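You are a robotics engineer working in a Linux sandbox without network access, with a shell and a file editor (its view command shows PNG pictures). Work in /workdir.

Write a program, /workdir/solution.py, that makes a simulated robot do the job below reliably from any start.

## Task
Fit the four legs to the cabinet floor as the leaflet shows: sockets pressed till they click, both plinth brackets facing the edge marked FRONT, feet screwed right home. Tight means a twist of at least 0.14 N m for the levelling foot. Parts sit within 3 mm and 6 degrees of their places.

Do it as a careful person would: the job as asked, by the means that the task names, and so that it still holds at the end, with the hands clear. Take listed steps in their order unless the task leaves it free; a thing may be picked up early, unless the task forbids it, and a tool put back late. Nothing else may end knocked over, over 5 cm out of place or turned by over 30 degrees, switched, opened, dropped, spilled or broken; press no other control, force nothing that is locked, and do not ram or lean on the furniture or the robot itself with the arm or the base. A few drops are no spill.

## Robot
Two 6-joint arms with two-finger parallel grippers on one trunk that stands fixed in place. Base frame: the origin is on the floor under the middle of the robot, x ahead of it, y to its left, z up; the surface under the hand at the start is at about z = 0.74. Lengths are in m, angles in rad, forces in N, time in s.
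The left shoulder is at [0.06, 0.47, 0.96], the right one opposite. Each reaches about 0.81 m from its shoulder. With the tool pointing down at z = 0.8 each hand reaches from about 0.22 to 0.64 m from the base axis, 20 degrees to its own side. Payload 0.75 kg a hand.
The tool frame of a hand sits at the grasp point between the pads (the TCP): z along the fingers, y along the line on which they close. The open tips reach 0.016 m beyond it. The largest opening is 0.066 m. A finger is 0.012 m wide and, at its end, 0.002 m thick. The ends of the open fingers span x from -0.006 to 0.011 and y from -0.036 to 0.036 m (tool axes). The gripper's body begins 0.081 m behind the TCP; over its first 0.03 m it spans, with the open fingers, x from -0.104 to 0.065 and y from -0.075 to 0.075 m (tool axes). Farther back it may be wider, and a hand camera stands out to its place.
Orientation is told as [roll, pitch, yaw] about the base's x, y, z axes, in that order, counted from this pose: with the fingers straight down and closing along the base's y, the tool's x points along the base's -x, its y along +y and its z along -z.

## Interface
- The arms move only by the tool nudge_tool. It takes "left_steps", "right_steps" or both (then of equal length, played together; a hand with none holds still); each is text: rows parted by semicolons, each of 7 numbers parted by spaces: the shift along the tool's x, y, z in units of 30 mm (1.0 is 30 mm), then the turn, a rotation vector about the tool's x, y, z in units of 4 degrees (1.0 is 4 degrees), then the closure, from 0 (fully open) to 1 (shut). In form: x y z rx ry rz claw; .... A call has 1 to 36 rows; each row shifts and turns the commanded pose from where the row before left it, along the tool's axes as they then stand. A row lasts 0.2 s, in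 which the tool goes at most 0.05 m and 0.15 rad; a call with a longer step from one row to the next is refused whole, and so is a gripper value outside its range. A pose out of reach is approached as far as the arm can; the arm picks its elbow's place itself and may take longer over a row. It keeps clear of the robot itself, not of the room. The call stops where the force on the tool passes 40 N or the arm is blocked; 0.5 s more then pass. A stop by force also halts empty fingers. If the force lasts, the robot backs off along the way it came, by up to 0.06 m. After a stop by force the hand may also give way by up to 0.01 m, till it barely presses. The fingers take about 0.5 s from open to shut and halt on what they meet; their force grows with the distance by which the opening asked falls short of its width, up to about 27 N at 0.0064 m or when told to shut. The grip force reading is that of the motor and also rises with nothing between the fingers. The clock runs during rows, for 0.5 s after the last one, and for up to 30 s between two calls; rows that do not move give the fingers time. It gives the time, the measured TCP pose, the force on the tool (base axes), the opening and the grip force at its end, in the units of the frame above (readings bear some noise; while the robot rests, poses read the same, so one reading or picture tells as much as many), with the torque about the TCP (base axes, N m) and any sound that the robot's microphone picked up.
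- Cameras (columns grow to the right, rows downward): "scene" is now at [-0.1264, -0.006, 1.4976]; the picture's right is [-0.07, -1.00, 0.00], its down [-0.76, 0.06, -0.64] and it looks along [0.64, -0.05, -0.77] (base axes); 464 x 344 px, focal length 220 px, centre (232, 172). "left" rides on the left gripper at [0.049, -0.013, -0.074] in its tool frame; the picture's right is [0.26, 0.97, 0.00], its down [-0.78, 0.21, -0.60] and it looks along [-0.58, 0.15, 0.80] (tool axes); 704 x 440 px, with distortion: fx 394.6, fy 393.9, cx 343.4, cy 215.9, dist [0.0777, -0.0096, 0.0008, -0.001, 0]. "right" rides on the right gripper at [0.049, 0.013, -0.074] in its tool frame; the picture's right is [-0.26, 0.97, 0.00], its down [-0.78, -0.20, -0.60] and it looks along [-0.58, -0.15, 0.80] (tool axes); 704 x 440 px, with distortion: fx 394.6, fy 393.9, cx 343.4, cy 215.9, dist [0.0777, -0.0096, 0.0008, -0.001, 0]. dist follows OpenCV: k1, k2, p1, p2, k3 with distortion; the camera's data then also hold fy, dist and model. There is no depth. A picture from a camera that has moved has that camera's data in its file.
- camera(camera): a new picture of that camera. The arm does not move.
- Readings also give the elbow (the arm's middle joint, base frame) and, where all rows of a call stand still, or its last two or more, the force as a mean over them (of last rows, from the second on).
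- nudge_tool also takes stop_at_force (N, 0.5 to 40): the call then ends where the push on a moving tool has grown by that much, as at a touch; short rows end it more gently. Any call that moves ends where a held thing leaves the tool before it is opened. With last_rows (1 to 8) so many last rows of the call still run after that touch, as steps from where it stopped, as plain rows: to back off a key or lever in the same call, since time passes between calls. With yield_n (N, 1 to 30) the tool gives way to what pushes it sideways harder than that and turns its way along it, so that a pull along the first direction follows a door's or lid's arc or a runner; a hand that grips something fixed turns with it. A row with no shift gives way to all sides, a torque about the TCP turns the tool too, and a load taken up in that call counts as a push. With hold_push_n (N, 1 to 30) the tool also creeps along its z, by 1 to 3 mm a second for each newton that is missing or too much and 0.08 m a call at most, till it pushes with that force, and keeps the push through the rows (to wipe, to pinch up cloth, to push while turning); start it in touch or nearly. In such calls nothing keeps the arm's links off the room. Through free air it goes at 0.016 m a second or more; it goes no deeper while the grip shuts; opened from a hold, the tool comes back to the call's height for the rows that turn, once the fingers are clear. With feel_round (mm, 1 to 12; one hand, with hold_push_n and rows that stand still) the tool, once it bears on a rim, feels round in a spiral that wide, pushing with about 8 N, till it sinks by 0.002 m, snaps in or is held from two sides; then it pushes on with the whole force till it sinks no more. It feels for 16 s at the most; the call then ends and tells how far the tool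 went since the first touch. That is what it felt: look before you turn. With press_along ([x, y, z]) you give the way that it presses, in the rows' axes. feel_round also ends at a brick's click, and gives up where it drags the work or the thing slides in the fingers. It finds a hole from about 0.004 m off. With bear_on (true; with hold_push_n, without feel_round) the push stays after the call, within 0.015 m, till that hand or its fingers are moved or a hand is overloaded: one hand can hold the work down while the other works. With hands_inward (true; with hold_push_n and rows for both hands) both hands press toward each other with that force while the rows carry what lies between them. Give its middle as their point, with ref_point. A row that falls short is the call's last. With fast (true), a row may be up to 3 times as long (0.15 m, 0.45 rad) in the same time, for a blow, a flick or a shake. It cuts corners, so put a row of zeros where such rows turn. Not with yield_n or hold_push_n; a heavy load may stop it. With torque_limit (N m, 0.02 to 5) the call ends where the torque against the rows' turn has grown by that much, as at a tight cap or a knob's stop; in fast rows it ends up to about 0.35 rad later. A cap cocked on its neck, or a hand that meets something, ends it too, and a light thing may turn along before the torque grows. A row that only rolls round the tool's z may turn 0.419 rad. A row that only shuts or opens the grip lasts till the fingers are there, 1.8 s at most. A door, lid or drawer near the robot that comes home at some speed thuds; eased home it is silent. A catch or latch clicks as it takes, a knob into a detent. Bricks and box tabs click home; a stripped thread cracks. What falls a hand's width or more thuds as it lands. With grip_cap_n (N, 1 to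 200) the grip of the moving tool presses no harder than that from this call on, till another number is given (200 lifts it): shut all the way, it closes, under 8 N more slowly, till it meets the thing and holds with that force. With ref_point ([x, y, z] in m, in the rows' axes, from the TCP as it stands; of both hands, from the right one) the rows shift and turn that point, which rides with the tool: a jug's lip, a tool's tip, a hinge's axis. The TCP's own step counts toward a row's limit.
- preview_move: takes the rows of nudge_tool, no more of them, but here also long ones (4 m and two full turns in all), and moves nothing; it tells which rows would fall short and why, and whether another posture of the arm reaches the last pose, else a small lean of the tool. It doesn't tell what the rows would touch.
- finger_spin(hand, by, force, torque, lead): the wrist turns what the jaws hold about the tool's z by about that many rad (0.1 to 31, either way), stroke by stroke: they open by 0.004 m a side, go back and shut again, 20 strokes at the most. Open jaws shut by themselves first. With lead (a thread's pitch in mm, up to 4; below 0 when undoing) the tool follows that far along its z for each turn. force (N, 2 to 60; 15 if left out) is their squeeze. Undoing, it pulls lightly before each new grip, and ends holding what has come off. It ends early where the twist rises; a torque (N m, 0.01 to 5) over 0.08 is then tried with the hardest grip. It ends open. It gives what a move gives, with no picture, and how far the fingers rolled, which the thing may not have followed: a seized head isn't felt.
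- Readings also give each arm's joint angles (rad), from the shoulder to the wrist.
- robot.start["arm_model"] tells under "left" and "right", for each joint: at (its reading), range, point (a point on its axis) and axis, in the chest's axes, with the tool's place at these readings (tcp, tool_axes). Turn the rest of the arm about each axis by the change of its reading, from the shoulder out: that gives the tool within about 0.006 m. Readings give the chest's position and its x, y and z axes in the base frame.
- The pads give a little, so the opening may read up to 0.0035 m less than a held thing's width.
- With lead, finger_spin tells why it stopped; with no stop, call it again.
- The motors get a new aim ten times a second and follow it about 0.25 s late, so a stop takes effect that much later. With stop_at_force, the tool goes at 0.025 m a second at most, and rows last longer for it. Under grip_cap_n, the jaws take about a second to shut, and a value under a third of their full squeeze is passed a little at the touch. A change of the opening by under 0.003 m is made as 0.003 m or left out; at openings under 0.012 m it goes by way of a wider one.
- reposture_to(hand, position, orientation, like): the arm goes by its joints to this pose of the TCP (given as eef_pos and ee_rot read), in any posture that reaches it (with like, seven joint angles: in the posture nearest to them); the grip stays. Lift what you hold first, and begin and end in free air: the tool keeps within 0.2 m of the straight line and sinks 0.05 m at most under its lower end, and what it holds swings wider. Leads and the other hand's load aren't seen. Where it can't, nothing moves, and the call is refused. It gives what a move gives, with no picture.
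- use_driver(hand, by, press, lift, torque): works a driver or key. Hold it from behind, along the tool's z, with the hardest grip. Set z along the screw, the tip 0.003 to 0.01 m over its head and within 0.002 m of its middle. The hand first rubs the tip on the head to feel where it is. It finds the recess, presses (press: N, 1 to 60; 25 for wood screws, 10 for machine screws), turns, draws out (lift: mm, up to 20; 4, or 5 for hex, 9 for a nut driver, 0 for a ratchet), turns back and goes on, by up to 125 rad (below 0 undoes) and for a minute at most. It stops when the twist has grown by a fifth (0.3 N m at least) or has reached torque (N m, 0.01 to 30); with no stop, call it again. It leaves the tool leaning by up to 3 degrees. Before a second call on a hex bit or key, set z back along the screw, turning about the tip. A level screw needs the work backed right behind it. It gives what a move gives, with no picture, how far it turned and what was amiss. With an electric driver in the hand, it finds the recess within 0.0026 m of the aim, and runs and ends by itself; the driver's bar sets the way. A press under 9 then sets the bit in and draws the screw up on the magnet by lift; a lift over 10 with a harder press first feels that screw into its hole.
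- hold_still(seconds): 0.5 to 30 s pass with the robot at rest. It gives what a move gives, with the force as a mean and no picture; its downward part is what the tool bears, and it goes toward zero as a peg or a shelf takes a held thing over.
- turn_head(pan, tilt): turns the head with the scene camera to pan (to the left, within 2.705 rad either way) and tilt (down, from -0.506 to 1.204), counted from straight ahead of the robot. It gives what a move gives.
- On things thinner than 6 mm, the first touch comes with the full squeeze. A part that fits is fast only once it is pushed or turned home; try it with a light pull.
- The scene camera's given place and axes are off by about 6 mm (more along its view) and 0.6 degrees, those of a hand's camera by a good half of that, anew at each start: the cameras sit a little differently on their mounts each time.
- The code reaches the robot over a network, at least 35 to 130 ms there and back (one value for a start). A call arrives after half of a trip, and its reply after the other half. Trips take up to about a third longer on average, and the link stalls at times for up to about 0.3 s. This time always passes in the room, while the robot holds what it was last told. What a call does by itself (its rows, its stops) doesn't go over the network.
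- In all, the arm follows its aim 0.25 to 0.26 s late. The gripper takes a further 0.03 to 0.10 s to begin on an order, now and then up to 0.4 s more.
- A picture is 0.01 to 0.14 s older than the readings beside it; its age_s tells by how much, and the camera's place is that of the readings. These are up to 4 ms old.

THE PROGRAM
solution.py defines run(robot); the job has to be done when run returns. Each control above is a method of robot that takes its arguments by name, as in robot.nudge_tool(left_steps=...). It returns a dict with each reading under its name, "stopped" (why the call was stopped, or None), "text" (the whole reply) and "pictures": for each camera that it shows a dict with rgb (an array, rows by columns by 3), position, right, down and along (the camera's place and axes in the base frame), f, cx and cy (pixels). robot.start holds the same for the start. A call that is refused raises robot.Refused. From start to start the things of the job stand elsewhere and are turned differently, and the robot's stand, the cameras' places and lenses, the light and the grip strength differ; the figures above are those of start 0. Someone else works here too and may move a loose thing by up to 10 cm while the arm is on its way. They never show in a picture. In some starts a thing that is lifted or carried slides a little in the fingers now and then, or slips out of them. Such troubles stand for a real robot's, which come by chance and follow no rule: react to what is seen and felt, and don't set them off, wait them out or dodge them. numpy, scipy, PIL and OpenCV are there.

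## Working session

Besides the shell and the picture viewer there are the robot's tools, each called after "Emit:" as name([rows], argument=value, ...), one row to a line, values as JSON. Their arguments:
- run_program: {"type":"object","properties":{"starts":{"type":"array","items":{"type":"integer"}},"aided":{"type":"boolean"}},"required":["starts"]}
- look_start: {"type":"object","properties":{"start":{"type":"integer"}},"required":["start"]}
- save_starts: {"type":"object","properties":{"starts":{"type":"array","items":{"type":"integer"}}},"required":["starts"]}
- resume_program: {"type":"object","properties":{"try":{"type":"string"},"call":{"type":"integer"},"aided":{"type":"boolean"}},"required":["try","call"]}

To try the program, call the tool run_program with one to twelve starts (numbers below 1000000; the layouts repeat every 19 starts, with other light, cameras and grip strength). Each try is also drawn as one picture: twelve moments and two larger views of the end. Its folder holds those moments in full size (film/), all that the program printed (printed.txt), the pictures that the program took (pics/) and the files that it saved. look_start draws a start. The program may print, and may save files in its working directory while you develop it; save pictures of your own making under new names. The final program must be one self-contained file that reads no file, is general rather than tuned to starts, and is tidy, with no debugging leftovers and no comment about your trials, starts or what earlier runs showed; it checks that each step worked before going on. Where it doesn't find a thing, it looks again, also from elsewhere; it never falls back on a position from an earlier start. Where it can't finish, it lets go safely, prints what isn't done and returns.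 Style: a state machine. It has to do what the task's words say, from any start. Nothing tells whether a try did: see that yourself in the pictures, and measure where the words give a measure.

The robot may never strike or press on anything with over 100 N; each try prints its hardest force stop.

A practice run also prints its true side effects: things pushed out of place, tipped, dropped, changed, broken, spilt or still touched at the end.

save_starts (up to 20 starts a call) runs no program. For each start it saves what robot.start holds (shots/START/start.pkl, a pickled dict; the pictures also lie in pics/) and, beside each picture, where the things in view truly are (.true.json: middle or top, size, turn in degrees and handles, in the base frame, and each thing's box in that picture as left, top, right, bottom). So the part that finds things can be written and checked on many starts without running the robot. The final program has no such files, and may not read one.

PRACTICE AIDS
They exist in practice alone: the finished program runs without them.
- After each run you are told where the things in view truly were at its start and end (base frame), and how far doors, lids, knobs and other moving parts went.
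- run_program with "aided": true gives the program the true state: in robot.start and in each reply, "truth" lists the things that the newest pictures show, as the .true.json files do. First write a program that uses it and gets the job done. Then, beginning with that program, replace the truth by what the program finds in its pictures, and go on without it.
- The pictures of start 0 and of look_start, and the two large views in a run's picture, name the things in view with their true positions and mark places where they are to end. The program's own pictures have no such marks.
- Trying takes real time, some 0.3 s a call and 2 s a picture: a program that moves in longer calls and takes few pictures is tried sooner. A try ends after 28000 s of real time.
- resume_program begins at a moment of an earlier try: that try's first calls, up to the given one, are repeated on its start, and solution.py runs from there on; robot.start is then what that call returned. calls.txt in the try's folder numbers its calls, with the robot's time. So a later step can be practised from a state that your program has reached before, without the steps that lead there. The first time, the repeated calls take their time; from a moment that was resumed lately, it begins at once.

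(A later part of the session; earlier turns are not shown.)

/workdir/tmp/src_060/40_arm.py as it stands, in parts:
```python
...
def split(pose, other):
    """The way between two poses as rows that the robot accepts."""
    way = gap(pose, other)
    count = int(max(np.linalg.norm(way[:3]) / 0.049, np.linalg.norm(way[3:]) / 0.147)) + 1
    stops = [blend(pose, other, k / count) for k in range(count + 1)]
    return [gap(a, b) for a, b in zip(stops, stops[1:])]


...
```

Emit:
run_program(starts=[148,149,150,151,152,153,154,155,156,157,158,159])

```text
start 148: the program ran to its end; ended at 1462 s after 832 calls; force stops 0; side effects: none; picture: runs/060_start148/film.png
truly, at the start (base frame, m): cabinet floor middle [0.523, -0.035, 0.749], turned -91.0 degrees; leg tube middle [0.488, -0.329, 0.788], turned -79.0 degrees; leg tube middle [0.562, -0.314, 0.788], turned -79.0 degrees; leg tube middle [0.635, -0.299, 0.788], turned -79.0 degrees; leg tube middle [0.709, -0.284, 0.788], turned -79.0 degrees; plinth bracket middle [0.665, 0.225, 0.748], turned -32.0 degrees; plinth bracket middle [0.634, 0.355, 0.748], turned -140.0 degrees; leg socket middle [0.421, 0.223, 0.76], turned -105.0 degrees; levelling foot middle [0.505, -0.411, 0.767], turned -79.0 degrees; leg socket middle [0.406, 0.347, 0.76], turned -99.0 degrees; levelling foot middle [0.578, -0.396, 0.767], turned -79.0 degrees; leg socket middle [0.543, 0.227, 0.76], turned -87.0 degrees; levelling foot middle [0.652, -0.381, 0.767], turned -79.0 degrees; leg socket middle [0.534, 0.407, 0.76], turned -47.0 degrees; levelling foot middle [0.725, -0.367, 0.767], turned -79.0 degrees
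truly, at the end (base frame, m): cabinet floor middle [0.513, -0.032, 0.749], turned -91.0 degrees; leg tube middle [0.425, -0.165, 0.806], turned -91.0 degrees; leg tube middle [0.595, -0.169, 0.807], turned -92.0 degrees; leg tube middle [0.431, 0.105, 0.807], turned -1.0 degrees; leg tube middle [0.601, 0.101, 0.806], turned -1.0 degrees; plinth bracket middle [0.417, -0.165, 0.806], turned -91.0 degrees; plinth bracket middle [0.423, 0.105, 0.806], turned -91.0 degrees; leg socket middle [0.425, -0.165, 0.768], turned -91.0 degrees; levelling foot middle [0.595, -0.169, 0.842], turned -62.0 degrees; leg socket middle [0.6, 0.101, 0.767], turned -91.0 degrees; levelling foot middle [0.601, 0.101, 0.842], turned -2.0 degrees; leg socket middle [0.431, 0.105, 0.768], turned -91.0 degrees; levelling foot middle [0.425, -0.165, 0.842], turned -62.0 degrees; leg socket middle [0.595, -0.169, 0.768], turned -91.0 degrees; levelling foot middle [0.431, 0.105, 0.842], turned -32.0 degrees; leg rack middle [0.604, -0.348, 0.754], turned -79.0 degrees
Setback: a socket is not where it was
All four legs are fitted.

start 149: the program ran to its end; ended at 1619 s after 904 calls; force stops 0; side effects: none; picture: runs/060_start149/film.png
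truly, at the start (base frame, m): cabinet floor middle [0.563, -0.007, 0.749], turned -78.0 degrees; leg tube middle [0.467, -0.335, 0.788], turned -84.0 degrees; leg tube middle [0.542, -0.327, 0.788], turned -84.0 degrees; leg tube middle [0.616, -0.32, 0.788], turned -84.0 degrees; leg tube middle [0.691, -0.312, 0.788], turned -84.0 degrees; plinth bracket middle [0.66, 0.25, 0.748], turned -82.0 degrees; plinth bracket middle [0.693, 0.345, 0.748], turned -135.0 degrees; leg socket middle [0.433, 0.256, 0.76], turned -79.0 degrees; levelling foot middle [0.476, -0.418, 0.767], turned -84.0 degrees; leg socket middle [0.437, 0.381, 0.76], turned -80.0 degrees; levelling foot middle [0.55, -0.411, 0.767], turned -84.0 degrees; leg socket middle [0.561, 0.257, 0.76], turned -79.0 degrees; levelling foot middle [0.625, -0.403, 0.767], turned -84.0 degrees; leg socket middle [0.542, 0.386, 0.76], turned -77.0 degrees; levelling foot middle [0.7, -0.396, 0.767], turned -84.0 degrees; leg rack middle [0.583, -0.365, 0.754], turned -84.0 degrees
truly, at the end (base frame, m): cabinet floor middle [0.553, -0.006, 0.749], turned -79.0 degrees; leg tube middle [0.496, -0.155, 0.806], turned -78.0 degrees; leg tube middle [0.61, 0.143, 0.806], turned -169.0 degrees; leg tube middle [0.663, -0.122, 0.806], turned -78.0 degrees; leg tube middle [0.445, 0.11, 0.807], turned -79.0 degrees; plinth bracket middle [0.437, 0.109, 0.806], turned -79.0 degrees; plinth bracket middle [0.488, -0.157, 0.806], turned -77.0 degrees; leg socket middle [0.496, -0.155, 0.767], turned -79.0 degrees; levelling foot middle [0.663, -0.122, 0.842], turned -48.0 degrees; leg socket middle [0.611, 0.143, 0.767], turned -79.0 degrees; levelling foot middle [0.61, 0.143, 0.842], turned 11.0 degrees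; leg socket middle [0.444, 0.11, 0.768], turned -79.0 degrees; levelling foot middle [0.496, -0.155, 0.842], turned -48.0 degrees; leg socket middle [0.663, -0.122, 0.767], turned -79.0 degrees; levelling foot middle [0.445, 0.111, 0.842], turned -19.0 degrees; leg rack middle [0.582, -0.366, 0.754], turned -84.0 degrees
Setback: a tube is not in its seat
All four legs are fitted.

start 150: the program ran to its end; ended at 1440 s after 825 calls; force stops 0; side effects: none; picture: runs/060_start150/film.png
truly, at the start (base frame, m): cabinet floor middle [0.549, -0.035, 0.749], turned -92.0 degrees; leg tube middle [0.467, -0.308, 0.788], turned -99.0 degrees; leg tube middle [0.541, -0.32, 0.788], turned -99.0 degrees; leg tube middle [0.615, -0.332, 0.788], turned -99.0 degrees; leg tube middle [0.689, -0.343, 0.788], turned -99.0 degrees; plinth bracket middle [0.712, 0.277, 0.748], turned -70.0 degrees; plinth bracket middle [0.672, 0.404, 0.748], turned -117.0 degrees; leg socket middle [0.459, 0.222, 0.76], turned -98.0 degrees; levelling foot middle [0.454, -0.391, 0.767], turned -99.0 degrees; leg socket middle [0.455, 0.336, 0.76], turned -87.0 degrees; levelling foot middle [0.528, -0.403, 0.767], turned -99.0 degrees; leg socket middle [0.575, 0.227, 0.76], turned -107.0 degrees; levelling foot middle [0.602, -0.414, 0.767], turned -99.0 degrees; leg socket middle [0.569, 0.336, 0.76], turned -78.0 degrees; levelling foot middle [0.676, -0.426, 0.767], turned -99.0 degrees
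truly, at the end (base frame, m): cabinet floor middle [0.54, -0.033, 0.749], turned -92.0 degrees; leg tube middle [0.621, -0.17, 0.807], turned -92.0 degrees; leg tube middle [0.459, 0.104, 0.806], turned -92.0 degrees; leg tube middle [0.629, 0.099, 0.806], turned 0.0 degrees; plinth bracket middle [0.443, -0.165, 0.806], turned -93.0 degrees; plinth bracket middle [0.451, 0.104, 0.806], turned -91.0 degrees; leg socket middle [0.459, 0.104, 0.768], turned -92.0 degrees; levelling foot middle [0.621, -0.17, 0.842], turned -62.0 degrees; leg socket middle [0.629, 0.099, 0.767], turned -92.0 degrees; levelling foot middle [0.629, 0.099, 0.842], turned -29.0 degrees; leg socket middle [0.451, -0.166, 0.768], turned -92.0 degrees; levelling foot middle [0.451, -0.166, 0.842], turned -62.0 degrees; leg socket middle [0.621, -0.17, 0.768], turned -92.0 degrees; levelling foot middle [0.459, 0.104, 0.842], turned -61.0 degrees; leg rack middle [0.57, -0.367, 0.754], turned -99.0 degrees
All four legs are fitted.

start 151: the program ran to its end; ended at 1452 s after 819 calls; force stops 0; side effects: none; picture: runs/060_start151/film.png
truly, at the start (base frame, m): cabinet floor middle [0.544, -0.004, 0.749], turned -101.0 degrees; leg tube middle [0.456, -0.333, 0.788], turned -78.0 degrees; leg tube middle [0.529, -0.317, 0.788], turned -78.0 degrees; leg tube middle [0.603, -0.301, 0.788], turned -78.0 degrees; leg tube middle [0.676, -0.285, 0.788], turned -78.0 degrees; plinth bracket middle [0.72, 0.258, 0.748], turned -81.0 degrees; plinth bracket middle [0.654, 0.414, 0.748], turned -101.0 degrees; leg socket middle [0.427, 0.274, 0.76], turned -101.0 degrees; levelling foot middle [0.474, -0.415, 0.767], turned -78.0 degrees; leg socket middle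 [0.451, 0.358, 0.76], turned -92.0 degrees; levelling foot middle [0.547, -0.399, 0.767], turned -78.0 degrees; leg socket middle [0.565, 0.27, 0.76], turned -86.0 degrees; levelling foot middle [0.621, -0.383, 0.767], turned -78.0 degrees; leg socket middle [0.556, 0.397, 0.76], turned -82.0 degrees; levelling foot middle [0.694, -0.367, 0.767], turned -78.0 degrees
truly, at the end (base frame, m): cabinet floor middle [0.534, -0.005, 0.749], turned -101.0 degrees; leg tube middle [0.425, -0.121, 0.807], turned -101.0 degrees; leg tube middle [0.591, -0.154, 0.806], turned -101.0 degrees; leg tube middle [0.477, 0.143, 0.806], turned -11.0 degrees; leg tube middle [0.643, 0.11, 0.806], turned -10.0 degrees; plinth bracket middle [0.417, -0.12, 0.806], turned -100.0 degrees; plinth bracket middle [0.469, 0.144, 0.806], turned -101.0 degrees; leg socket middle [0.477, 0.143, 0.767], turned -101.0 degrees; levelling foot middle [0.591, -0.154, 0.842], turned -71.0 degrees; leg socket middle [0.644, 0.111, 0.767], turned -101.0 degrees; levelling foot middle [0.643, 0.11, 0.842], turned -40.0 degrees; leg socket middle [0.425, -0.122, 0.768], turned -101.0 degrees; levelling foot middle [0.425, -0.121, 0.842], turned -42.0 degrees; leg socket middle [0.592, -0.154, 0.767], turned -101.0 degrees; levelling foot middle [0.477, 0.143, 0.842], turned -41.0 degrees; leg rack middle [0.574, -0.351, 0.754], turned -78.0 degrees
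All four legs are fitted.

start 152: the program ran to its end; ended at 1492 s after 797 calls; force stops 0; side effects: none; picture: runs/060_start152/film.png
truly, at the start (base frame, m): cabinet floor middle [0.504, -0.067, 0.749], turned -87.0 degrees; leg tube middle [0.407, -0.402, 0.788], turned -68.0 degrees; leg tube middle [0.477, -0.374, 0.788], turned -68.0 degrees; leg tube middle [0.546, -0.346, 0.788], turned -68.0 degrees; leg tube middle [0.616, -0.318, 0.788], turned -68.0 degrees; plinth bracket middle [0.632, 0.228, 0.748], turned -60.0 degrees; plinth bracket middle [0.72, 0.3, 0.748], turned -158.0 degrees; leg socket middle [0.402, 0.206, 0.76], turned -114.0 degrees; levelling foot middle [0.439, -0.48, 0.767], turned -68.0 degrees; leg socket middle [0.391, 0.342, 0.76], turned -86.0 degrees; levelling foot middle [0.508, -0.452, 0.767], turned -68.0 degrees; leg socket middle [0.527, 0.21, 0.76], turned -76.0 degrees; levelling foot middle [0.578, -0.424, 0.767], turned -68.0 degrees; leg socket middle [0.508, 0.352, 0.76], turned -64.0 degrees; levelling foot middle [0.647, -0.395, 0.767], turned -68.0 degrees; leg rack middle [0.527, -0.399, 0.754], turned -68.0 degrees
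truly, at the end (base frame, m): cabinet floor middle [0.495, -0.064, 0.749], turned -87.0 degrees; leg tube middle [0.573, 0.075, 0.806], turned 2.0 degrees; leg tube middle [0.586, -0.195, 0.806], turned -86.0 degrees; leg tube middle [0.404, 0.067, 0.807], turned 2.0 degrees; plinth bracket middle [0.396, 0.067, 0.806], turned -88.0 degrees; plinth bracket middle [0.408, -0.203, 0.806], turned -87.0 degrees; leg socket middle [0.416, -0.203, 0.767], turned 93.0 degrees; levelling foot middle [0.404, 0.067, 0.842], turned 62.0 degrees; leg socket middle [0.573, 0.075, 0.767], turned -87.0 degrees; levelling foot middle [0.416, -0.202, 0.842], turned -27.0 degrees; leg socket middle [0.404, 0.067, 0.768], turned -87.0 degrees; levelling foot middle [0.586, -0.195, 0.842], turned -27.0 degrees; leg socket middle [0.586, -0.195, 0.767], turned -87.0 degrees; levelling foot middle [0.573, 0.075, 0.842], turned -29.0 degrees; leg rack middle [0.524, -0.4, 0.754], turned -68.0 degrees
All four legs are fitted.

start 153: the program ran to its end; ended at 1431 s after 826 calls; force stops 0; side effects: none; picture: runs/060_start153/film.png
truly, at the start (base frame, m): cabinet floor middle [0.549, 0.004, 0.749], turned -100.0 degrees; leg tube middle [0.469, -0.301, 0.788], turned -86.0 degrees; leg tube middle [0.543, -0.296, 0.788], turned -86.0 degrees; leg tube middle [0.618, -0.291, 0.788], turned -86.0 degrees; leg tube middle [0.693, -0.286, 0.788], turned -86.0 degrees; plinth bracket middle [0.669, 0.277, 0.748], turned -74.0 degrees; plinth bracket middle [0.694, 0.387, 0.748], turned -105.0 degrees; leg socket middle [0.454, 0.256, 0.76], turned -88.0 degrees; levelling foot middle [0.474, -0.385, 0.767], turned -86.0 degrees; leg socket middle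 [0.403, 0.38, 0.76], turned -98.0 degrees; levelling foot middle [0.549, -0.38, 0.767], turned -86.0 degrees; leg socket middle [0.567, 0.277, 0.76], turned -96.0 degrees; levelling foot middle [0.624, -0.375, 0.767], turned -86.0 degrees; leg socket middle [0.549, 0.399, 0.76], turned -107.0 degrees; levelling foot middle [0.699, -0.37, 0.767], turned -86.0 degrees
truly, at the end (base frame, m): cabinet floor middle [0.541, 0.004, 0.749], turned -100.0 degrees; leg tube middle [0.434, -0.115, 0.806], turned -100.0 degrees; leg tube middle [0.602, -0.144, 0.806], turned -99.0 degrees; leg tube middle [0.48, 0.151, 0.806], turned -10.0 degrees; leg tube middle [0.647, 0.123, 0.806], turned -9.0 degrees; plinth bracket middle [0.472, 0.153, 0.806], turned -100.0 degrees; plinth bracket middle [0.426, -0.113, 0.806], turned -100.0 degrees; leg socket middle [0.48, 0.151, 0.767], turned -100.0 degrees; levelling foot middle [0.602, -0.144, 0.842], turned -70.0 degrees; leg socket middle [0.647, 0.123, 0.767], turned -100.0 degrees; levelling foot middle [0.647, 0.123, 0.842], turned -38.0 degrees; leg socket middle [0.434, -0.115, 0.767], turned -100.0 degrees; levelling foot middle [0.434, -0.115, 0.842], turned -40.0 degrees; leg socket middle [0.602, -0.143, 0.767], turned -100.0 degrees; levelling foot middle [0.48, 0.151, 0.842], turned -40.0 degrees; leg rack middle [0.582, -0.336, 0.754], turned -86.0 degrees
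All four legs are fitted.

start 154: the program ran to its end; ended at 1447 s after 797 calls; force stops 0; side effects: none; picture: runs/060_start154/film.png
truly, at the start (base frame, m): cabinet floor middle [0.566, -0.025, 0.749], turned -93.0 degrees; leg tube middle [0.451, -0.276, 0.788], turned -102.0 degrees; leg tube middle [0.524, -0.292, 0.788], turned -102.0 degrees; leg tube middle [0.597, -0.307, 0.788], turned -102.0 degrees; leg tube middle [0.671, -0.323, 0.788], turned -102.0 degrees; plinth bracket middle [0.692, 0.235, 0.748], turned -66.0 degrees; plinth bracket middle [0.693, 0.36, 0.748], turned -122.0 degrees; leg socket middle [0.441, 0.245, 0.76], turned -86.0 degrees; levelling foot middle [0.433, -0.358, 0.767], turned -102.0 degrees; leg socket middle [0.443, 0.395, 0.76], turned -82.0 degrees; levelling foot middle [0.506, -0.374, 0.767], turned -102.0 degrees; leg socket middle [0.557, 0.279, 0.76], turned -84.0 degrees; levelling foot middle [0.58, -0.39, 0.767], turned -102.0 degrees; leg socket middle [0.541, 0.4, 0.76], turned -87.0 degrees; levelling foot middle [0.653, -0.405, 0.767], turned -102.0 degrees; leg rack middle [0.552, -0.341, 0.754], turned -102.0 degrees
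truly, at the end (base frame, m): cabinet floor middle [0.557, -0.024, 0.749], turned -93.0 degrees; leg tube middle [0.634, -0.164, 0.806], turned -93.0 degrees; leg tube middle [0.479, 0.115, 0.806], turned -92.0 degrees; leg tube middle [0.649, 0.105, 0.806], turned -93.0 degrees; plinth bracket middle [0.456, -0.154, 0.806], turned -93.0 degrees; plinth bracket middle [0.471, 0.115, 0.806], turned -92.0 degrees; leg socket middle [0.479, 0.115, 0.768], turned -93.0 degrees; levelling foot middle [0.634, -0.164, 0.842], turned -93.0 degrees; leg socket middle [0.649, 0.106, 0.767], turned -93.0 degrees; levelling foot middle [0.649, 0.105, 0.842], turned -57.0 degrees; leg socket middle [0.465, -0.155, 0.767], turned -93.0 degrees; levelling foot middle [0.465, -0.155, 0.842], turned -64.0 degrees; leg socket middle [0.634, -0.164, 0.767], turned -93.0 degrees; levelling foot middle [0.479, 0.115, 0.842], turned -32.0 degrees; leg rack middle [0.551, -0.341, 0.754], turned -102.0 degrees
All four legs are fitted.

start 155: the program ran to its end; ended at 1449 s after 814 calls; force stops 0; side effects: none; picture: runs/060_start155/film.png
truly, at the start (base frame, m): cabinet floor middle [0.55, -0.008, 0.749], turned -75.0 degrees; leg tube middle [0.453, -0.284, 0.788], turned -91.0 degrees; leg tube middle [0.528, -0.285, 0.788], turned -91.0 degrees; leg tube middle [0.603, -0.287, 0.788], turned -91.0 degrees; leg tube middle [0.678, -0.288, 0.788], turned -91.0 degrees; plinth bracket middle [0.687, 0.281, 0.748], turned -58.0 degrees; plinth bracket middle [0.7, 0.374, 0.748], turned -141.0 degrees; leg socket middle [0.426, 0.277, 0.76], turned -84.0 degrees; levelling foot middle [0.452, -0.368, 0.767], turned -91.0 degrees; leg socket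 middle [0.448, 0.412, 0.76], turned -95.0 degrees; levelling foot middle [0.527, -0.369, 0.767], turned -91.0 degrees; leg socket middle [0.576, 0.258, 0.76], turned -96.0 degrees; levelling foot middle [0.602, -0.371, 0.767], turned -91.0 degrees; leg socket middle [0.572, 0.359, 0.76], turned -86.0 degrees; levelling foot middle [0.677, -0.372, 0.767], turned -91.0 degrees; leg rack middle [0.565, -0.328, 0.754], turned -91.0 degrees
truly, at the end (base frame, m): cabinet floor middle [0.539, -0.008, 0.749], turned -76.0 degrees; leg tube middle [0.655, -0.118, 0.806], turned -76.0 degrees; leg tube middle [0.423, 0.102, 0.807], turned -75.0 degrees; leg tube middle [0.588, 0.144, 0.806], turned 14.0 degrees; plinth bracket middle [0.483, -0.162, 0.806], turned -76.0 degrees; plinth bracket middle [0.416, 0.099, 0.806], turned -75.0 degrees; leg socket middle [0.491, -0.16, 0.767], turned -76.0 degrees; levelling foot middle [0.655, -0.118, 0.842], turned -46.0 degrees; leg socket middle [0.655, -0.118, 0.767], turned -76.0 degrees; levelling foot middle [0.588, 0.144, 0.842], turned -16.0 degrees; leg socket middle [0.423, 0.102, 0.768], turned -76.0 degrees; levelling foot middle [0.491, -0.16, 0.842], turned -76.0 degrees; leg socket middle [0.588, 0.144, 0.767], turned -76.0 degrees; levelling foot middle [0.423, 0.102, 0.842], turned -45.0 degrees; leg rack middle [0.563, -0.329, 0.754], turned -91.0 degrees
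All four legs are fitted.

start 156: the program ran to its end; ended at 1401 s after 805 calls; force stops 0; side effects: none; picture: runs/060_start156/film.png
truly, at the start (base frame, m): cabinet floor middle [0.565, 0.008, 0.749], turned -100.0 degrees; leg tube middle [0.397, -0.27, 0.788], turned -88.0 degrees; leg tube middle [0.472, -0.268, 0.788], turned -88.0 degrees; leg tube middle [0.547, -0.265, 0.788], turned -88.0 degrees; leg tube middle [0.622, -0.262, 0.788], turned -88.0 degrees; plinth bracket middle [0.682, 0.271, 0.748], turned -79.0 degrees; plinth bracket middle [0.702, 0.367, 0.748], turned -123.0 degrees; leg socket middle [0.451, 0.26, 0.76], turned -87.0 degrees; levelling foot middle [0.4, -0.354, 0.767], turned -88.0 degrees; leg socket middle [0.419, 0.387, 0.76], turned -113.0 degrees; levelling foot middle [0.475, -0.352, 0.767], turned -88.0 degrees; leg socket middle [0.582, 0.28, 0.76], turned -90.0 degrees; levelling foot middle [0.55, -0.349, 0.767], turned -88.0 degrees; leg socket middle [0.569, 0.399, 0.76], turned -106.0 degrees; levelling foot middle [0.625, -0.346, 0.767], turned -88.0 degrees; leg rack middle [0.511, -0.308, 0.754], turned -88.0 degrees
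truly, at the end (base frame, m): cabinet floor middle [0.557, 0.008, 0.749], turned -100.0 degrees; leg tube middle [0.617, -0.14, 0.806], turned -100.0 degrees; leg tube middle [0.663, 0.127, 0.806], turned -8.0 degrees; leg tube middle [0.496, 0.156, 0.806], turned -10.0 degrees; plinth bracket middle [0.441, -0.109, 0.806], turned -99.0 degrees; plinth bracket middle [0.488, 0.157, 0.806], turned -102.0 degrees; leg socket middle [0.496, 0.156, 0.767], turned -100.0 degrees; levelling foot middle [0.617, -0.14, 0.842], turned -70.0 degrees; leg socket middle [0.663, 0.127, 0.767], turned -100.0 degrees; levelling foot middle [0.663, 0.127, 0.842], turned -38.0 degrees; leg socket middle [0.45, -0.111, 0.767], turned -100.0 degrees; levelling foot middle [0.45, -0.11, 0.842], turned -71.0 degrees; leg socket middle [0.617, -0.139, 0.767], turned -100.0 degrees; levelling foot middle [0.496, 0.156, 0.842], turned -10.0 degrees; leg rack middle [0.51, -0.308, 0.754], turned -88.0 degrees
All four legs are fitted.

start 157: the program ran to its end; ended at 1469 s after 856 calls; force stops 0; side effects: none; picture: runs/060_start157/film.png
truly, at the start (base frame, m): cabinet floor middle [0.545, -0.039, 0.749], turned -87.0 degrees; leg tube middle [0.405, -0.304, 0.788], turned -92.0 degrees; leg tube middle [0.48, -0.307, 0.788], turned -92.0 degrees; leg tube middle [0.555, -0.31, 0.788], turned -92.0 degrees; leg tube middle [0.63, -0.313, 0.788], turned -92.0 degrees; plinth bracket middle [0.612, 0.207, 0.748], turned -49.0 degrees; plinth bracket middle [0.666, 0.305, 0.748], turned -119.0 degrees; leg socket middle [0.36, 0.201, 0.76], turned -86.0 degrees; levelling foot middle [0.401, -0.388, 0.767], turned -92.0 degrees; leg socket middle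 [0.348, 0.324, 0.76], turned -99.0 degrees; levelling foot middle [0.476, -0.391, 0.767], turned -92.0 degrees; leg socket middle [0.523, 0.213, 0.76], turned -89.0 degrees; levelling foot middle [0.551, -0.394, 0.767], turned -92.0 degrees; leg socket middle [0.484, 0.336, 0.76], turned -85.0 degrees; levelling foot middle [0.626, -0.397, 0.767], turned -92.0 degrees; leg rack middle [0.516, -0.35, 0.754], turned -92.0 degrees
truly, at the end (base frame, m): cabinet floor middle [0.537, -0.038, 0.749], turned -87.0 degrees; leg tube middle [0.629, -0.169, 0.806], turned -86.0 degrees; leg tube middle [0.446, 0.093, 0.807], turned -87.0 degrees; leg tube middle [0.615, 0.101, 0.806], turned -88.0 degrees; plinth bracket middle [0.438, 0.093, 0.806], turned -87.0 degrees; plinth bracket middle [0.451, -0.178, 0.806], turned -88.0 degrees; leg socket middle [0.459, -0.177, 0.767], turned -87.0 degrees; levelling foot middle [0.629, -0.169, 0.842], turned -56.0 degrees; leg socket middle [0.615, 0.101, 0.767], turned -87.0 degrees; levelling foot middle [0.615, 0.101, 0.842], turned -28.0 degrees; leg socket middle [0.446, 0.093, 0.768], turned -87.0 degrees; levelling foot middle [0.459, -0.177, 0.842], turned -62.0 degrees; leg socket middle [0.629, -0.169, 0.767], turned 93.0 degrees; levelling foot middle [0.446, 0.093, 0.842], turned -27.0 degrees; leg rack middle [0.515, -0.351, 0.754], turned -92.0 degrees
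Setback: a socket slipped out
Setback: a socket slipped out
All four legs are fitted.

start 158: the program ran to its end; ended at 1504 s after 859 calls; force stops 0; side effects: none; picture: runs/060_start158/film.png
truly, at the start (base frame, m): cabinet floor middle [0.581, -0.011, 0.749], turned -95.0 degrees; leg tube middle [0.491, -0.279, 0.788], turned -111.0 degrees; leg tube middle [0.561, -0.307, 0.788], turned -111.0 degrees; leg tube middle [0.631, -0.334, 0.788], turned -111.0 degrees; leg tube middle [0.701, -0.362, 0.788], turned -111.0 degrees; plinth bracket middle [0.668, 0.238, 0.748], turned -88.0 degrees; plinth bracket middle [0.679, 0.397, 0.748], turned -140.0 degrees; leg socket middle [0.435, 0.259, 0.76], turned -77.0 degrees; levelling foot middle [0.461, -0.358, 0.767], turned -111.0 degrees; leg socket middle [0.41, 0.354, 0.76], turned -118.0 degrees; levelling foot middle [0.53, -0.385, 0.767], turned -111.0 degrees; leg socket middle [0.546, 0.269, 0.76], turned -104.0 degrees; levelling foot middle [0.6, -0.413, 0.767], turned -111.0 degrees; leg socket middle [0.564, 0.388, 0.76], turned -103.0 degrees; levelling foot middle [0.67, -0.44, 0.767], turned -111.0 degrees; leg rack middle [0.581, -0.36, 0.754], turned -111.0 degrees
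truly, at the end (base frame, m): cabinet floor middle [0.562, -0.013, 0.749], turned -95.0 degrees; leg tube middle [0.466, -0.14, 0.806], turned -95.0 degrees; leg tube middle [0.635, -0.155, 0.806], turned -96.0 degrees; leg tube middle [0.489, 0.129, 0.806], turned -95.0 degrees; leg tube middle [0.658, 0.115, 0.807], turned -94.0 degrees; plinth bracket middle [0.481, 0.13, 0.806], turned -95.0 degrees; plinth bracket middle [0.458, -0.139, 0.806], turned -95.0 degrees; leg socket middle [0.466, -0.14, 0.767], turned -95.0 degrees; levelling foot middle [0.635, -0.155, 0.842], turned -96.0 degrees; leg socket middle [0.658, 0.115, 0.768], turned -95.0 degrees; levelling foot middle [0.657, 0.115, 0.842], turned -27.0 degrees; leg socket middle [0.488, 0.129, 0.767], turned -95.0 degrees; levelling foot middle [0.466, -0.14, 0.842], turned -65.0 degrees; leg socket middle [0.635, -0.155, 0.767], turned -95.0 degrees; levelling foot middle [0.489, 0.129, 0.842], turned -77.0 degrees; leg rack middle [0.58, -0.359, 0.754], turned -112.0 degrees
Setback: a foot slipped out
All four legs are fitted.

start 159: the program ran to its end; ended at 1479 s after 819 calls; force stops 0; side effects: none; picture: runs/060_start159/film.png
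truly, at the start (base frame, m): cabinet floor middle [0.537, -0.022, 0.749], turned -98.0 degrees; leg tube middle [0.419, -0.285, 0.788], turned -99.0 degrees; leg tube middle [0.493, -0.297, 0.788], turned -99.0 degrees; leg tube middle [0.567, -0.309, 0.788], turned -99.0 degrees; leg tube middle [0.641, -0.322, 0.788], turned -99.0 degrees; plinth bracket middle [0.743, 0.262, 0.748], turned -75.0 degrees; plinth bracket middle [0.669, 0.291, 0.748], turned -111.0 degrees; leg socket middle [0.443, 0.24, 0.76], turned -67.0 degrees; levelling foot middle [0.405, -0.368, 0.767], turned -99.0 degrees; leg socket middle [0.433, 0.365, 0.76], turned -82.0 degrees; levelling foot middle [0.479, -0.38, 0.767], turned -99.0 degrees; leg socket middle [0.556, 0.236, 0.76], turned -107.0 degrees; levelling foot middle [0.553, -0.392, 0.767], turned -99.0 degrees; leg socket middle [0.532, 0.339, 0.76], turned -90.0 degrees; levelling foot middle [0.627, -0.404, 0.767], turned -99.0 degrees; leg rack middle [0.523, -0.345, 0.754], turned -99.0 degrees
truly, at the end (base frame, m): cabinet floor middle [0.527, -0.021, 0.749], turned -98.0 degrees; leg tube middle [0.593, -0.167, 0.806], turned -98.0 degrees; leg tube middle [0.462, 0.124, 0.806], turned -99.0 degrees; leg tube middle [0.63, 0.101, 0.806], turned -98.0 degrees; plinth bracket middle [0.417, -0.142, 0.806], turned -98.0 degrees; plinth bracket middle [0.453, 0.125, 0.806], turned -99.0 degrees; leg socket middle [0.425, -0.143, 0.767], turned -98.0 degrees; levelling foot middle [0.593, -0.167, 0.842], turned -98.0 degrees; leg socket middle [0.593, -0.167, 0.767], turned -98.0 degrees; levelling foot middle [0.63, 0.101, 0.842], turned -38.0 degrees; leg socket middle [0.462, 0.124, 0.767], turned -98.0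 degrees; levelling foot middle [0.425, -0.144, 0.842], turned -68.0 degrees; leg socket middle [0.63, 0.101, 0.767], turned -98.0 degrees; levelling foot middle [0.462, 0.124, 0.842], turned -39.0 degrees; leg rack middle [0.521, -0.345, 0.754], turned -99.0 degrees
All four legs are fitted.
```

```bash
cd /workdir && cmp solution.py tmp/solution_final_060.py && echo "solution.py is the build that ran" ; ls runs/060_start150 runs/060_start150/film; for s in 148 149 157 158; do echo "== $s"; cat runs/060_start$s/printed.txt; done; sed -n 1,5p runs/060_start150/calls.txt | cut -c1-220
```

```text
solution.py is the build that ran
runs/060_start150:
calls.txt
film
film.png
pics
printed.txt
solution.py

runs/060_start150/film:
00_0s.png
01_52s.png
02_87s.png
03_146s.png
04_238s.png
05_331s.png
06_517s.png
07_680s.png
08_841s.png
09_1041s.png
10_1227s.png
11_1440s.png
== 148
Setback: a socket is not where it was
All four legs are fitted.
== 149
Setback: a tube is not in its seat
All four legs are fitted.
== 157
Setback: a socket slipped out
Setback: a socket slipped out
All four legs are fitted.
== 158
Setback: a foot slipped out
All four legs are fitted.
1 2.0 s nudge_tool
2 4.2 s nudge_tool
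3 4.3 s camera
4 7.4 s nudge_tool
5 7.5 s camera
```

View /workdir/runs/060_start150/film.png

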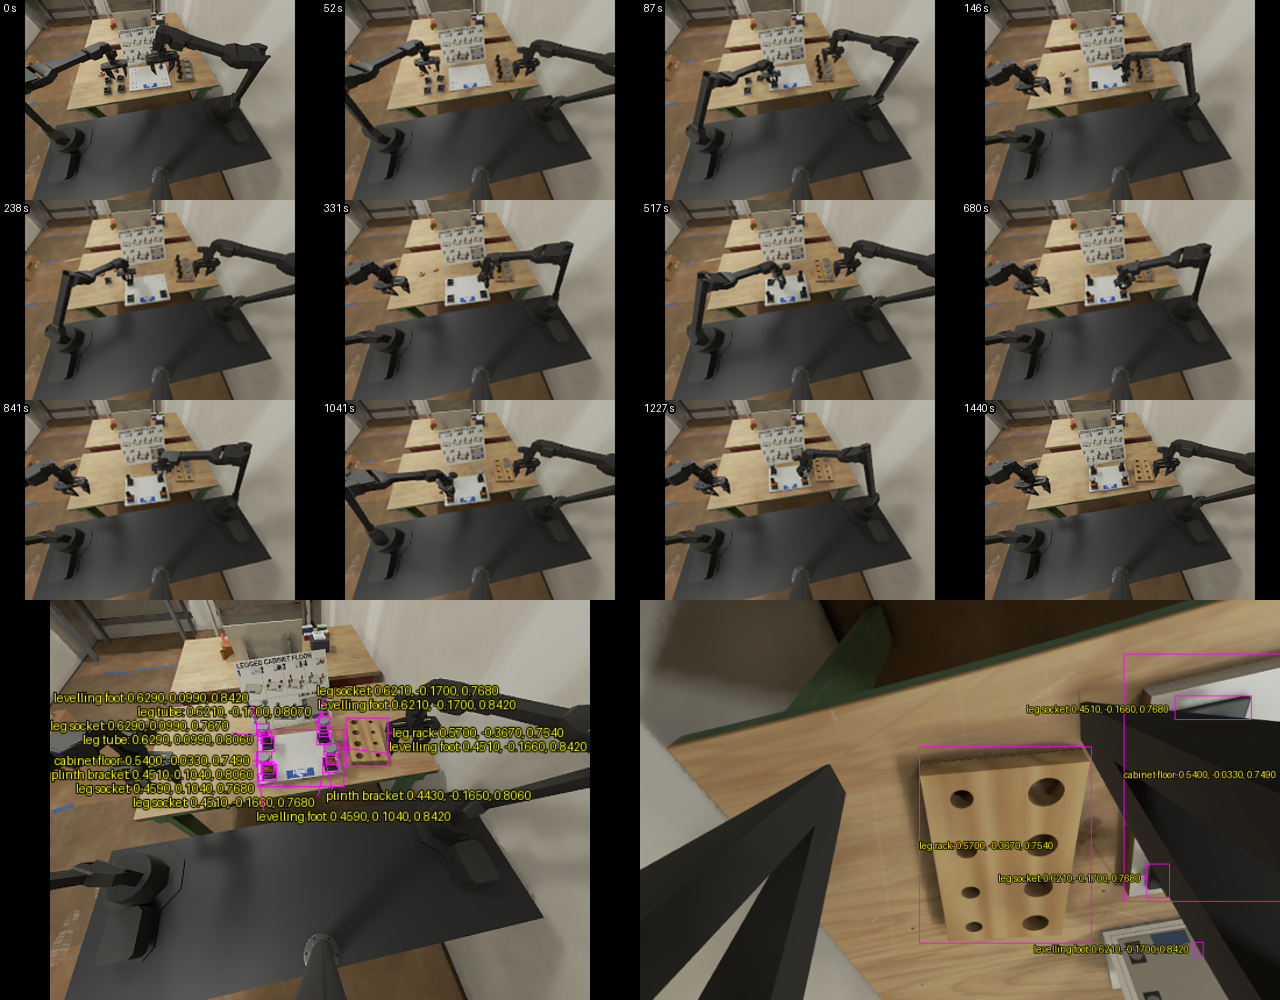

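```bash
cd /workdir && ls runs/060_start150/pics | tail -8; ls runs/060_start150/pics | wc -l; cat > tmp/endviews.py <<'EOF'
import glob, sys, cv2, numpy as np
run, starts = sys.argv[1], sys.argv[2:]
tiles = []
for s in starts:
    for side in ("left", "right"):
        f = sorted(glob.glob(f"runs/{run}_start{s}/pics/*_{side}.png") + glob.glob(f"runs/{run}_start{s}/pics/*_{side}.jpg"),
                   key=lambda f: int(f.split("/")[-1].split("_")[0]))[-1]
        im = cv2.rotate(cv2.imread(f), cv2.ROTATE_180) if False else cv2.imread(f)
        im = cv2.resize(im, (440, 275), interpolation=cv2.INTER_AREA)
        cv2.putText(im, f"{s} {f.split('/')[-1]}", (4, 16), 0, 0.5, (0, 255, 255), 2)
        tiles.append(im)
cv2.imwrite("tmp/endviews.png", np.vstack([np.hstack(tiles[i:i + 4]) for i in range(0, len(tiles), 4)]))
EOF
python3 tmp/endviews.py 060 148 149 150 151 152 153 && cp tmp/endviews.png tmp/endviews_a.png && python3 tmp/endviews.py 060 154 155 156 157 158 159 && cp tmp/endviews.png tmp/endviews_b.png
```

```text
871_left.json
871_left.png
873_left.json
873_left.png
882_left.json
882_left.png
886_right.json
886_right.png
226
```

View /workdir/tmp/endviews_a.png

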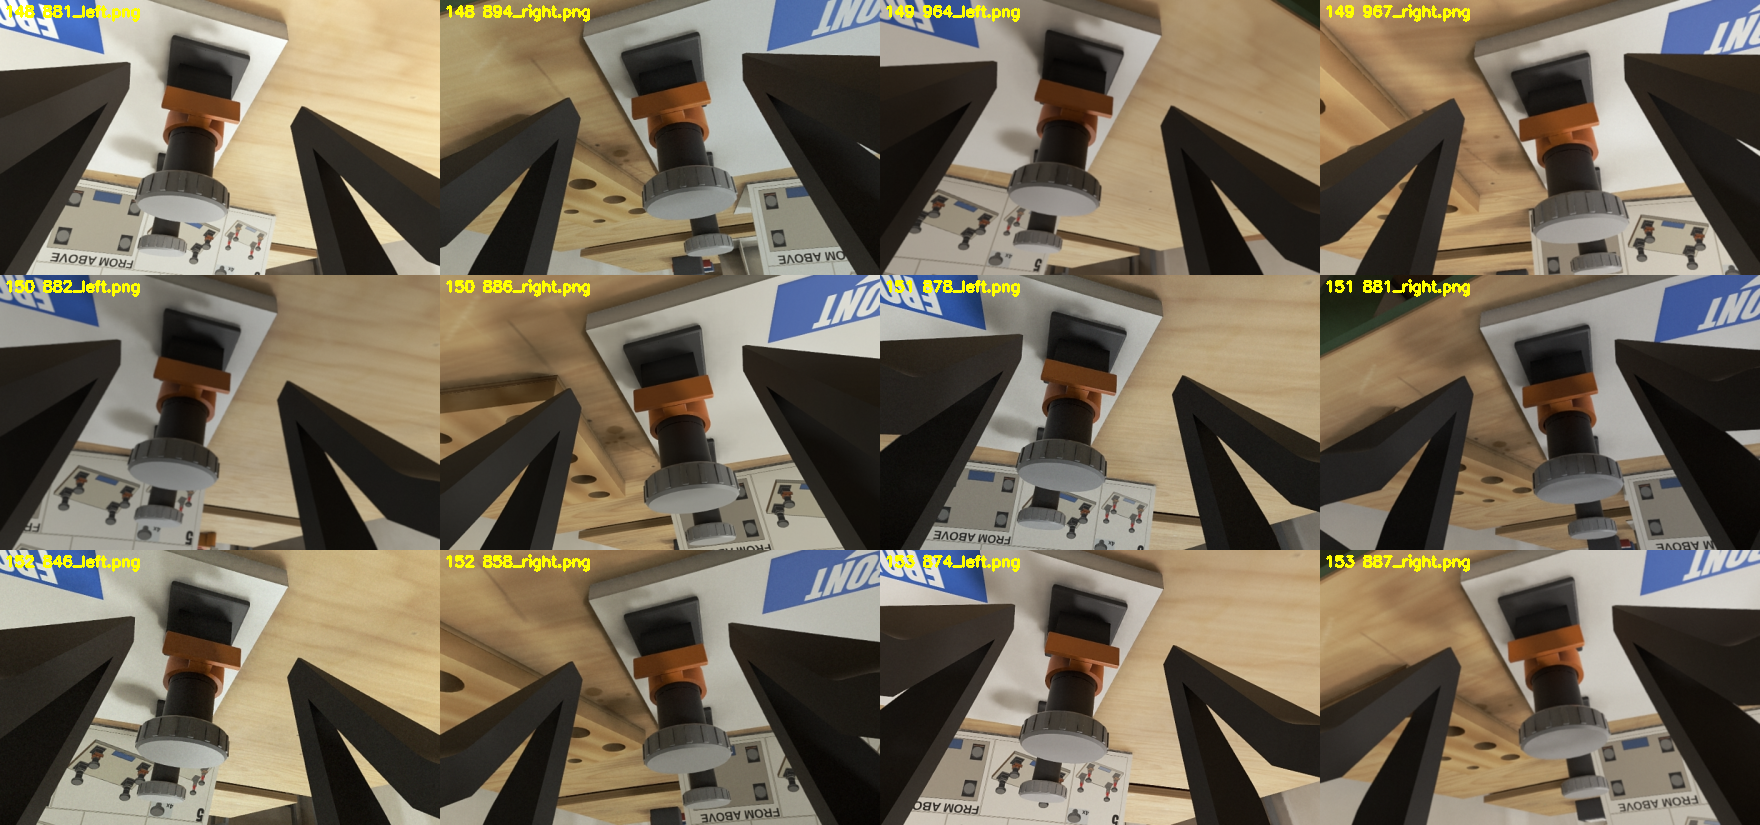

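View /workdir/tmp/endviews_b.png

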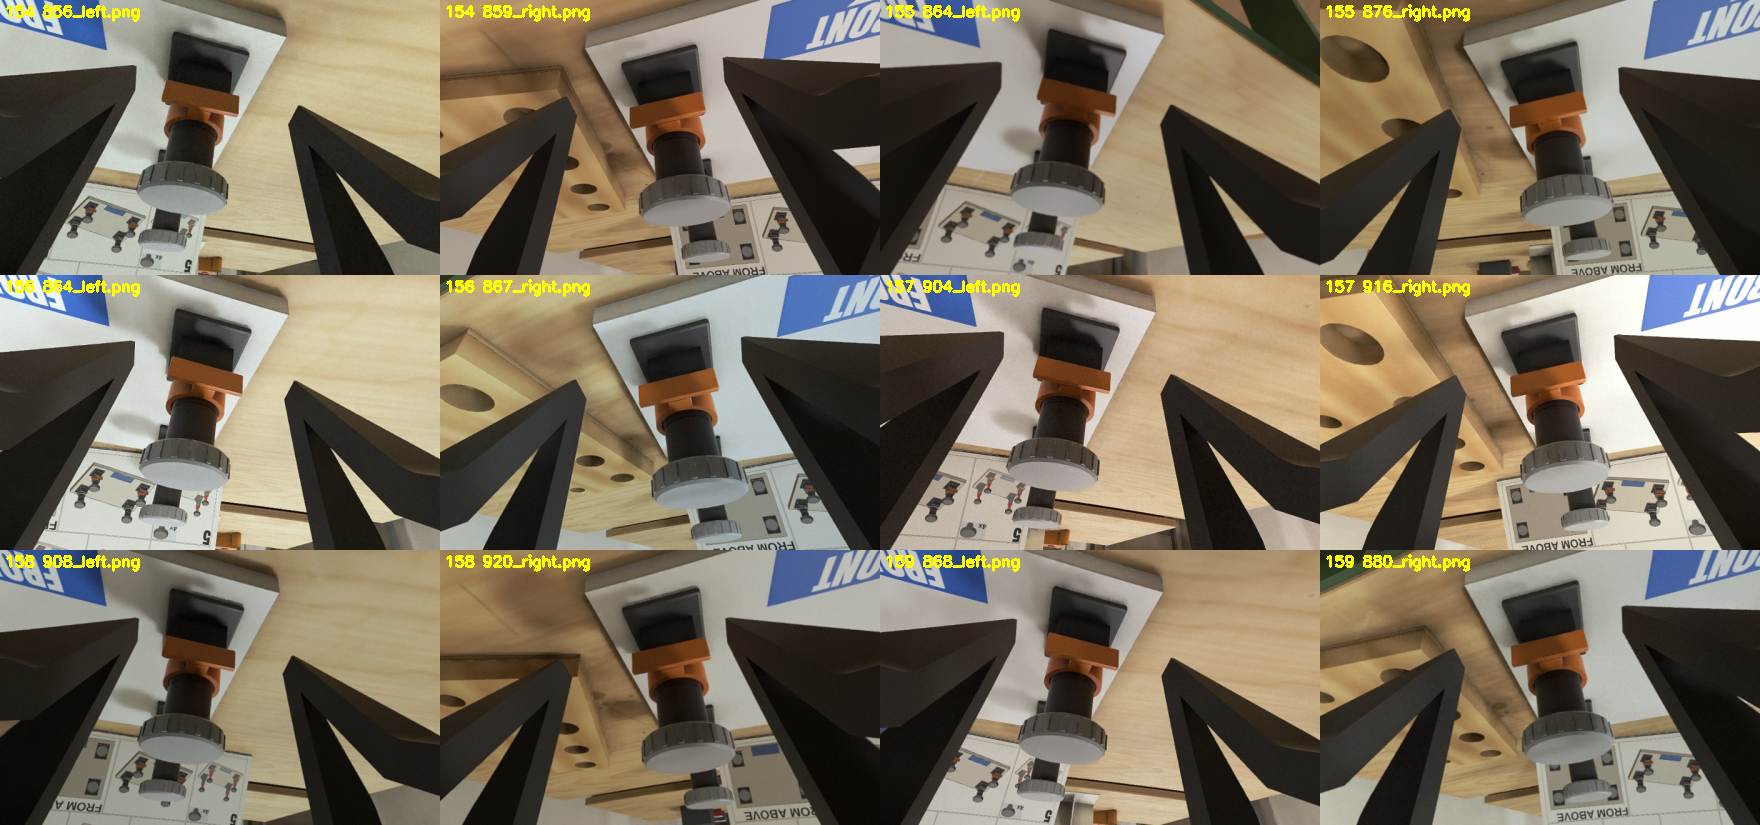

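```bash
cd /workdir && sed -n 1,40p dev/replay.py; for s in 148 149 157 158; do echo "== $s"; grep -v "nudge_tool$\|camera$\|finger_spin$" runs/060_start$s/calls.txt | head -12 | cut -c1-200; done
```

```text
exec(open('/workdir/dev/lib.py').read())
log=lambda *a: print(*a) if VERB[0] else None
VERB=[False]
class Rec:
    Refused=RuntimeError
    def __init__(s,run,st):
        s.start=start(st); s.files=[f for f in sorted(glob.glob('/workdir/runs/%s/pics/*.png'%run)) if not os.path.basename(f).startswith('000_')]; s.arms=[]
    def camera(s,camera):
        f=s.files.pop(0); assert camera in f,(camera,f); d=load_pic(f); s.last=os.path.basename(f)
        for a in s.arms:
            if a.side==camera: a.angles=a.posture(Picture(d).pose@inverse(a.drawn_mount))
        return dict(text='',pictures={camera:d})
def replay(run,st,upto):
    """A job, calibrated on the recorded pictures before the one numbered upto."""
    rob=Rec(run,st); job=Job(rob); rob.arms=job.arms
    move=Arm.move; Arm.move=lambda *a,**k: True; travel=Worker.travel; Worker.travel=lambda *a: None
    job.survey(); job.take_stock()
    Arm.move=move; Worker.travel=travel
    b=job.bench
    while rob.files and int(os.path.basename(rob.files[0])[:3])<upto:
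        arm=job.arms['right' in rob.files[0]]; p=arm.look(); b.survey.loosen(2,0.6); ok=b.sight_floor(arm,p)
        log(rob.last,ok,xyz(b.floor))
    return job,rob
== 148
== 149
== 157
== 158
```

```bash
cd /workdir && cat > tmp/sheet.py <<'EOF'
import glob, sys, cv2, numpy as np
run, lo, hi = sys.argv[1], int(sys.argv[2]), int(sys.argv[3])
fs = sorted(glob.glob(f"runs/{run}/pics/*.png"), key=lambda f: int(f.split("/")[-1].split("_")[0]))
fs = [f for f in fs if lo <= int(f.split("/")[-1].split("_")[0]) <= hi]
tiles = []
for f in fs:
    im = cv2.resize(cv2.imread(f), (282, 176), interpolation=cv2.INTER_AREA)
    cv2.putText(im, f.split('/')[-1][:-4], (4, 14), 0, 0.5, (0, 255, 255), 2)
    tiles.append(im)
while len(tiles) % 6: tiles.append(0 * tiles[0])
cv2.imwrite(sys.argv[4], np.vstack([np.hstack(tiles[i:i + 6]) for i in range(0, len(tiles), 6)]))
print(len(fs))
EOF
python3 tmp/sheet.py 060_start149 225 520 tmp/sheet149.png
```

```text
38
```

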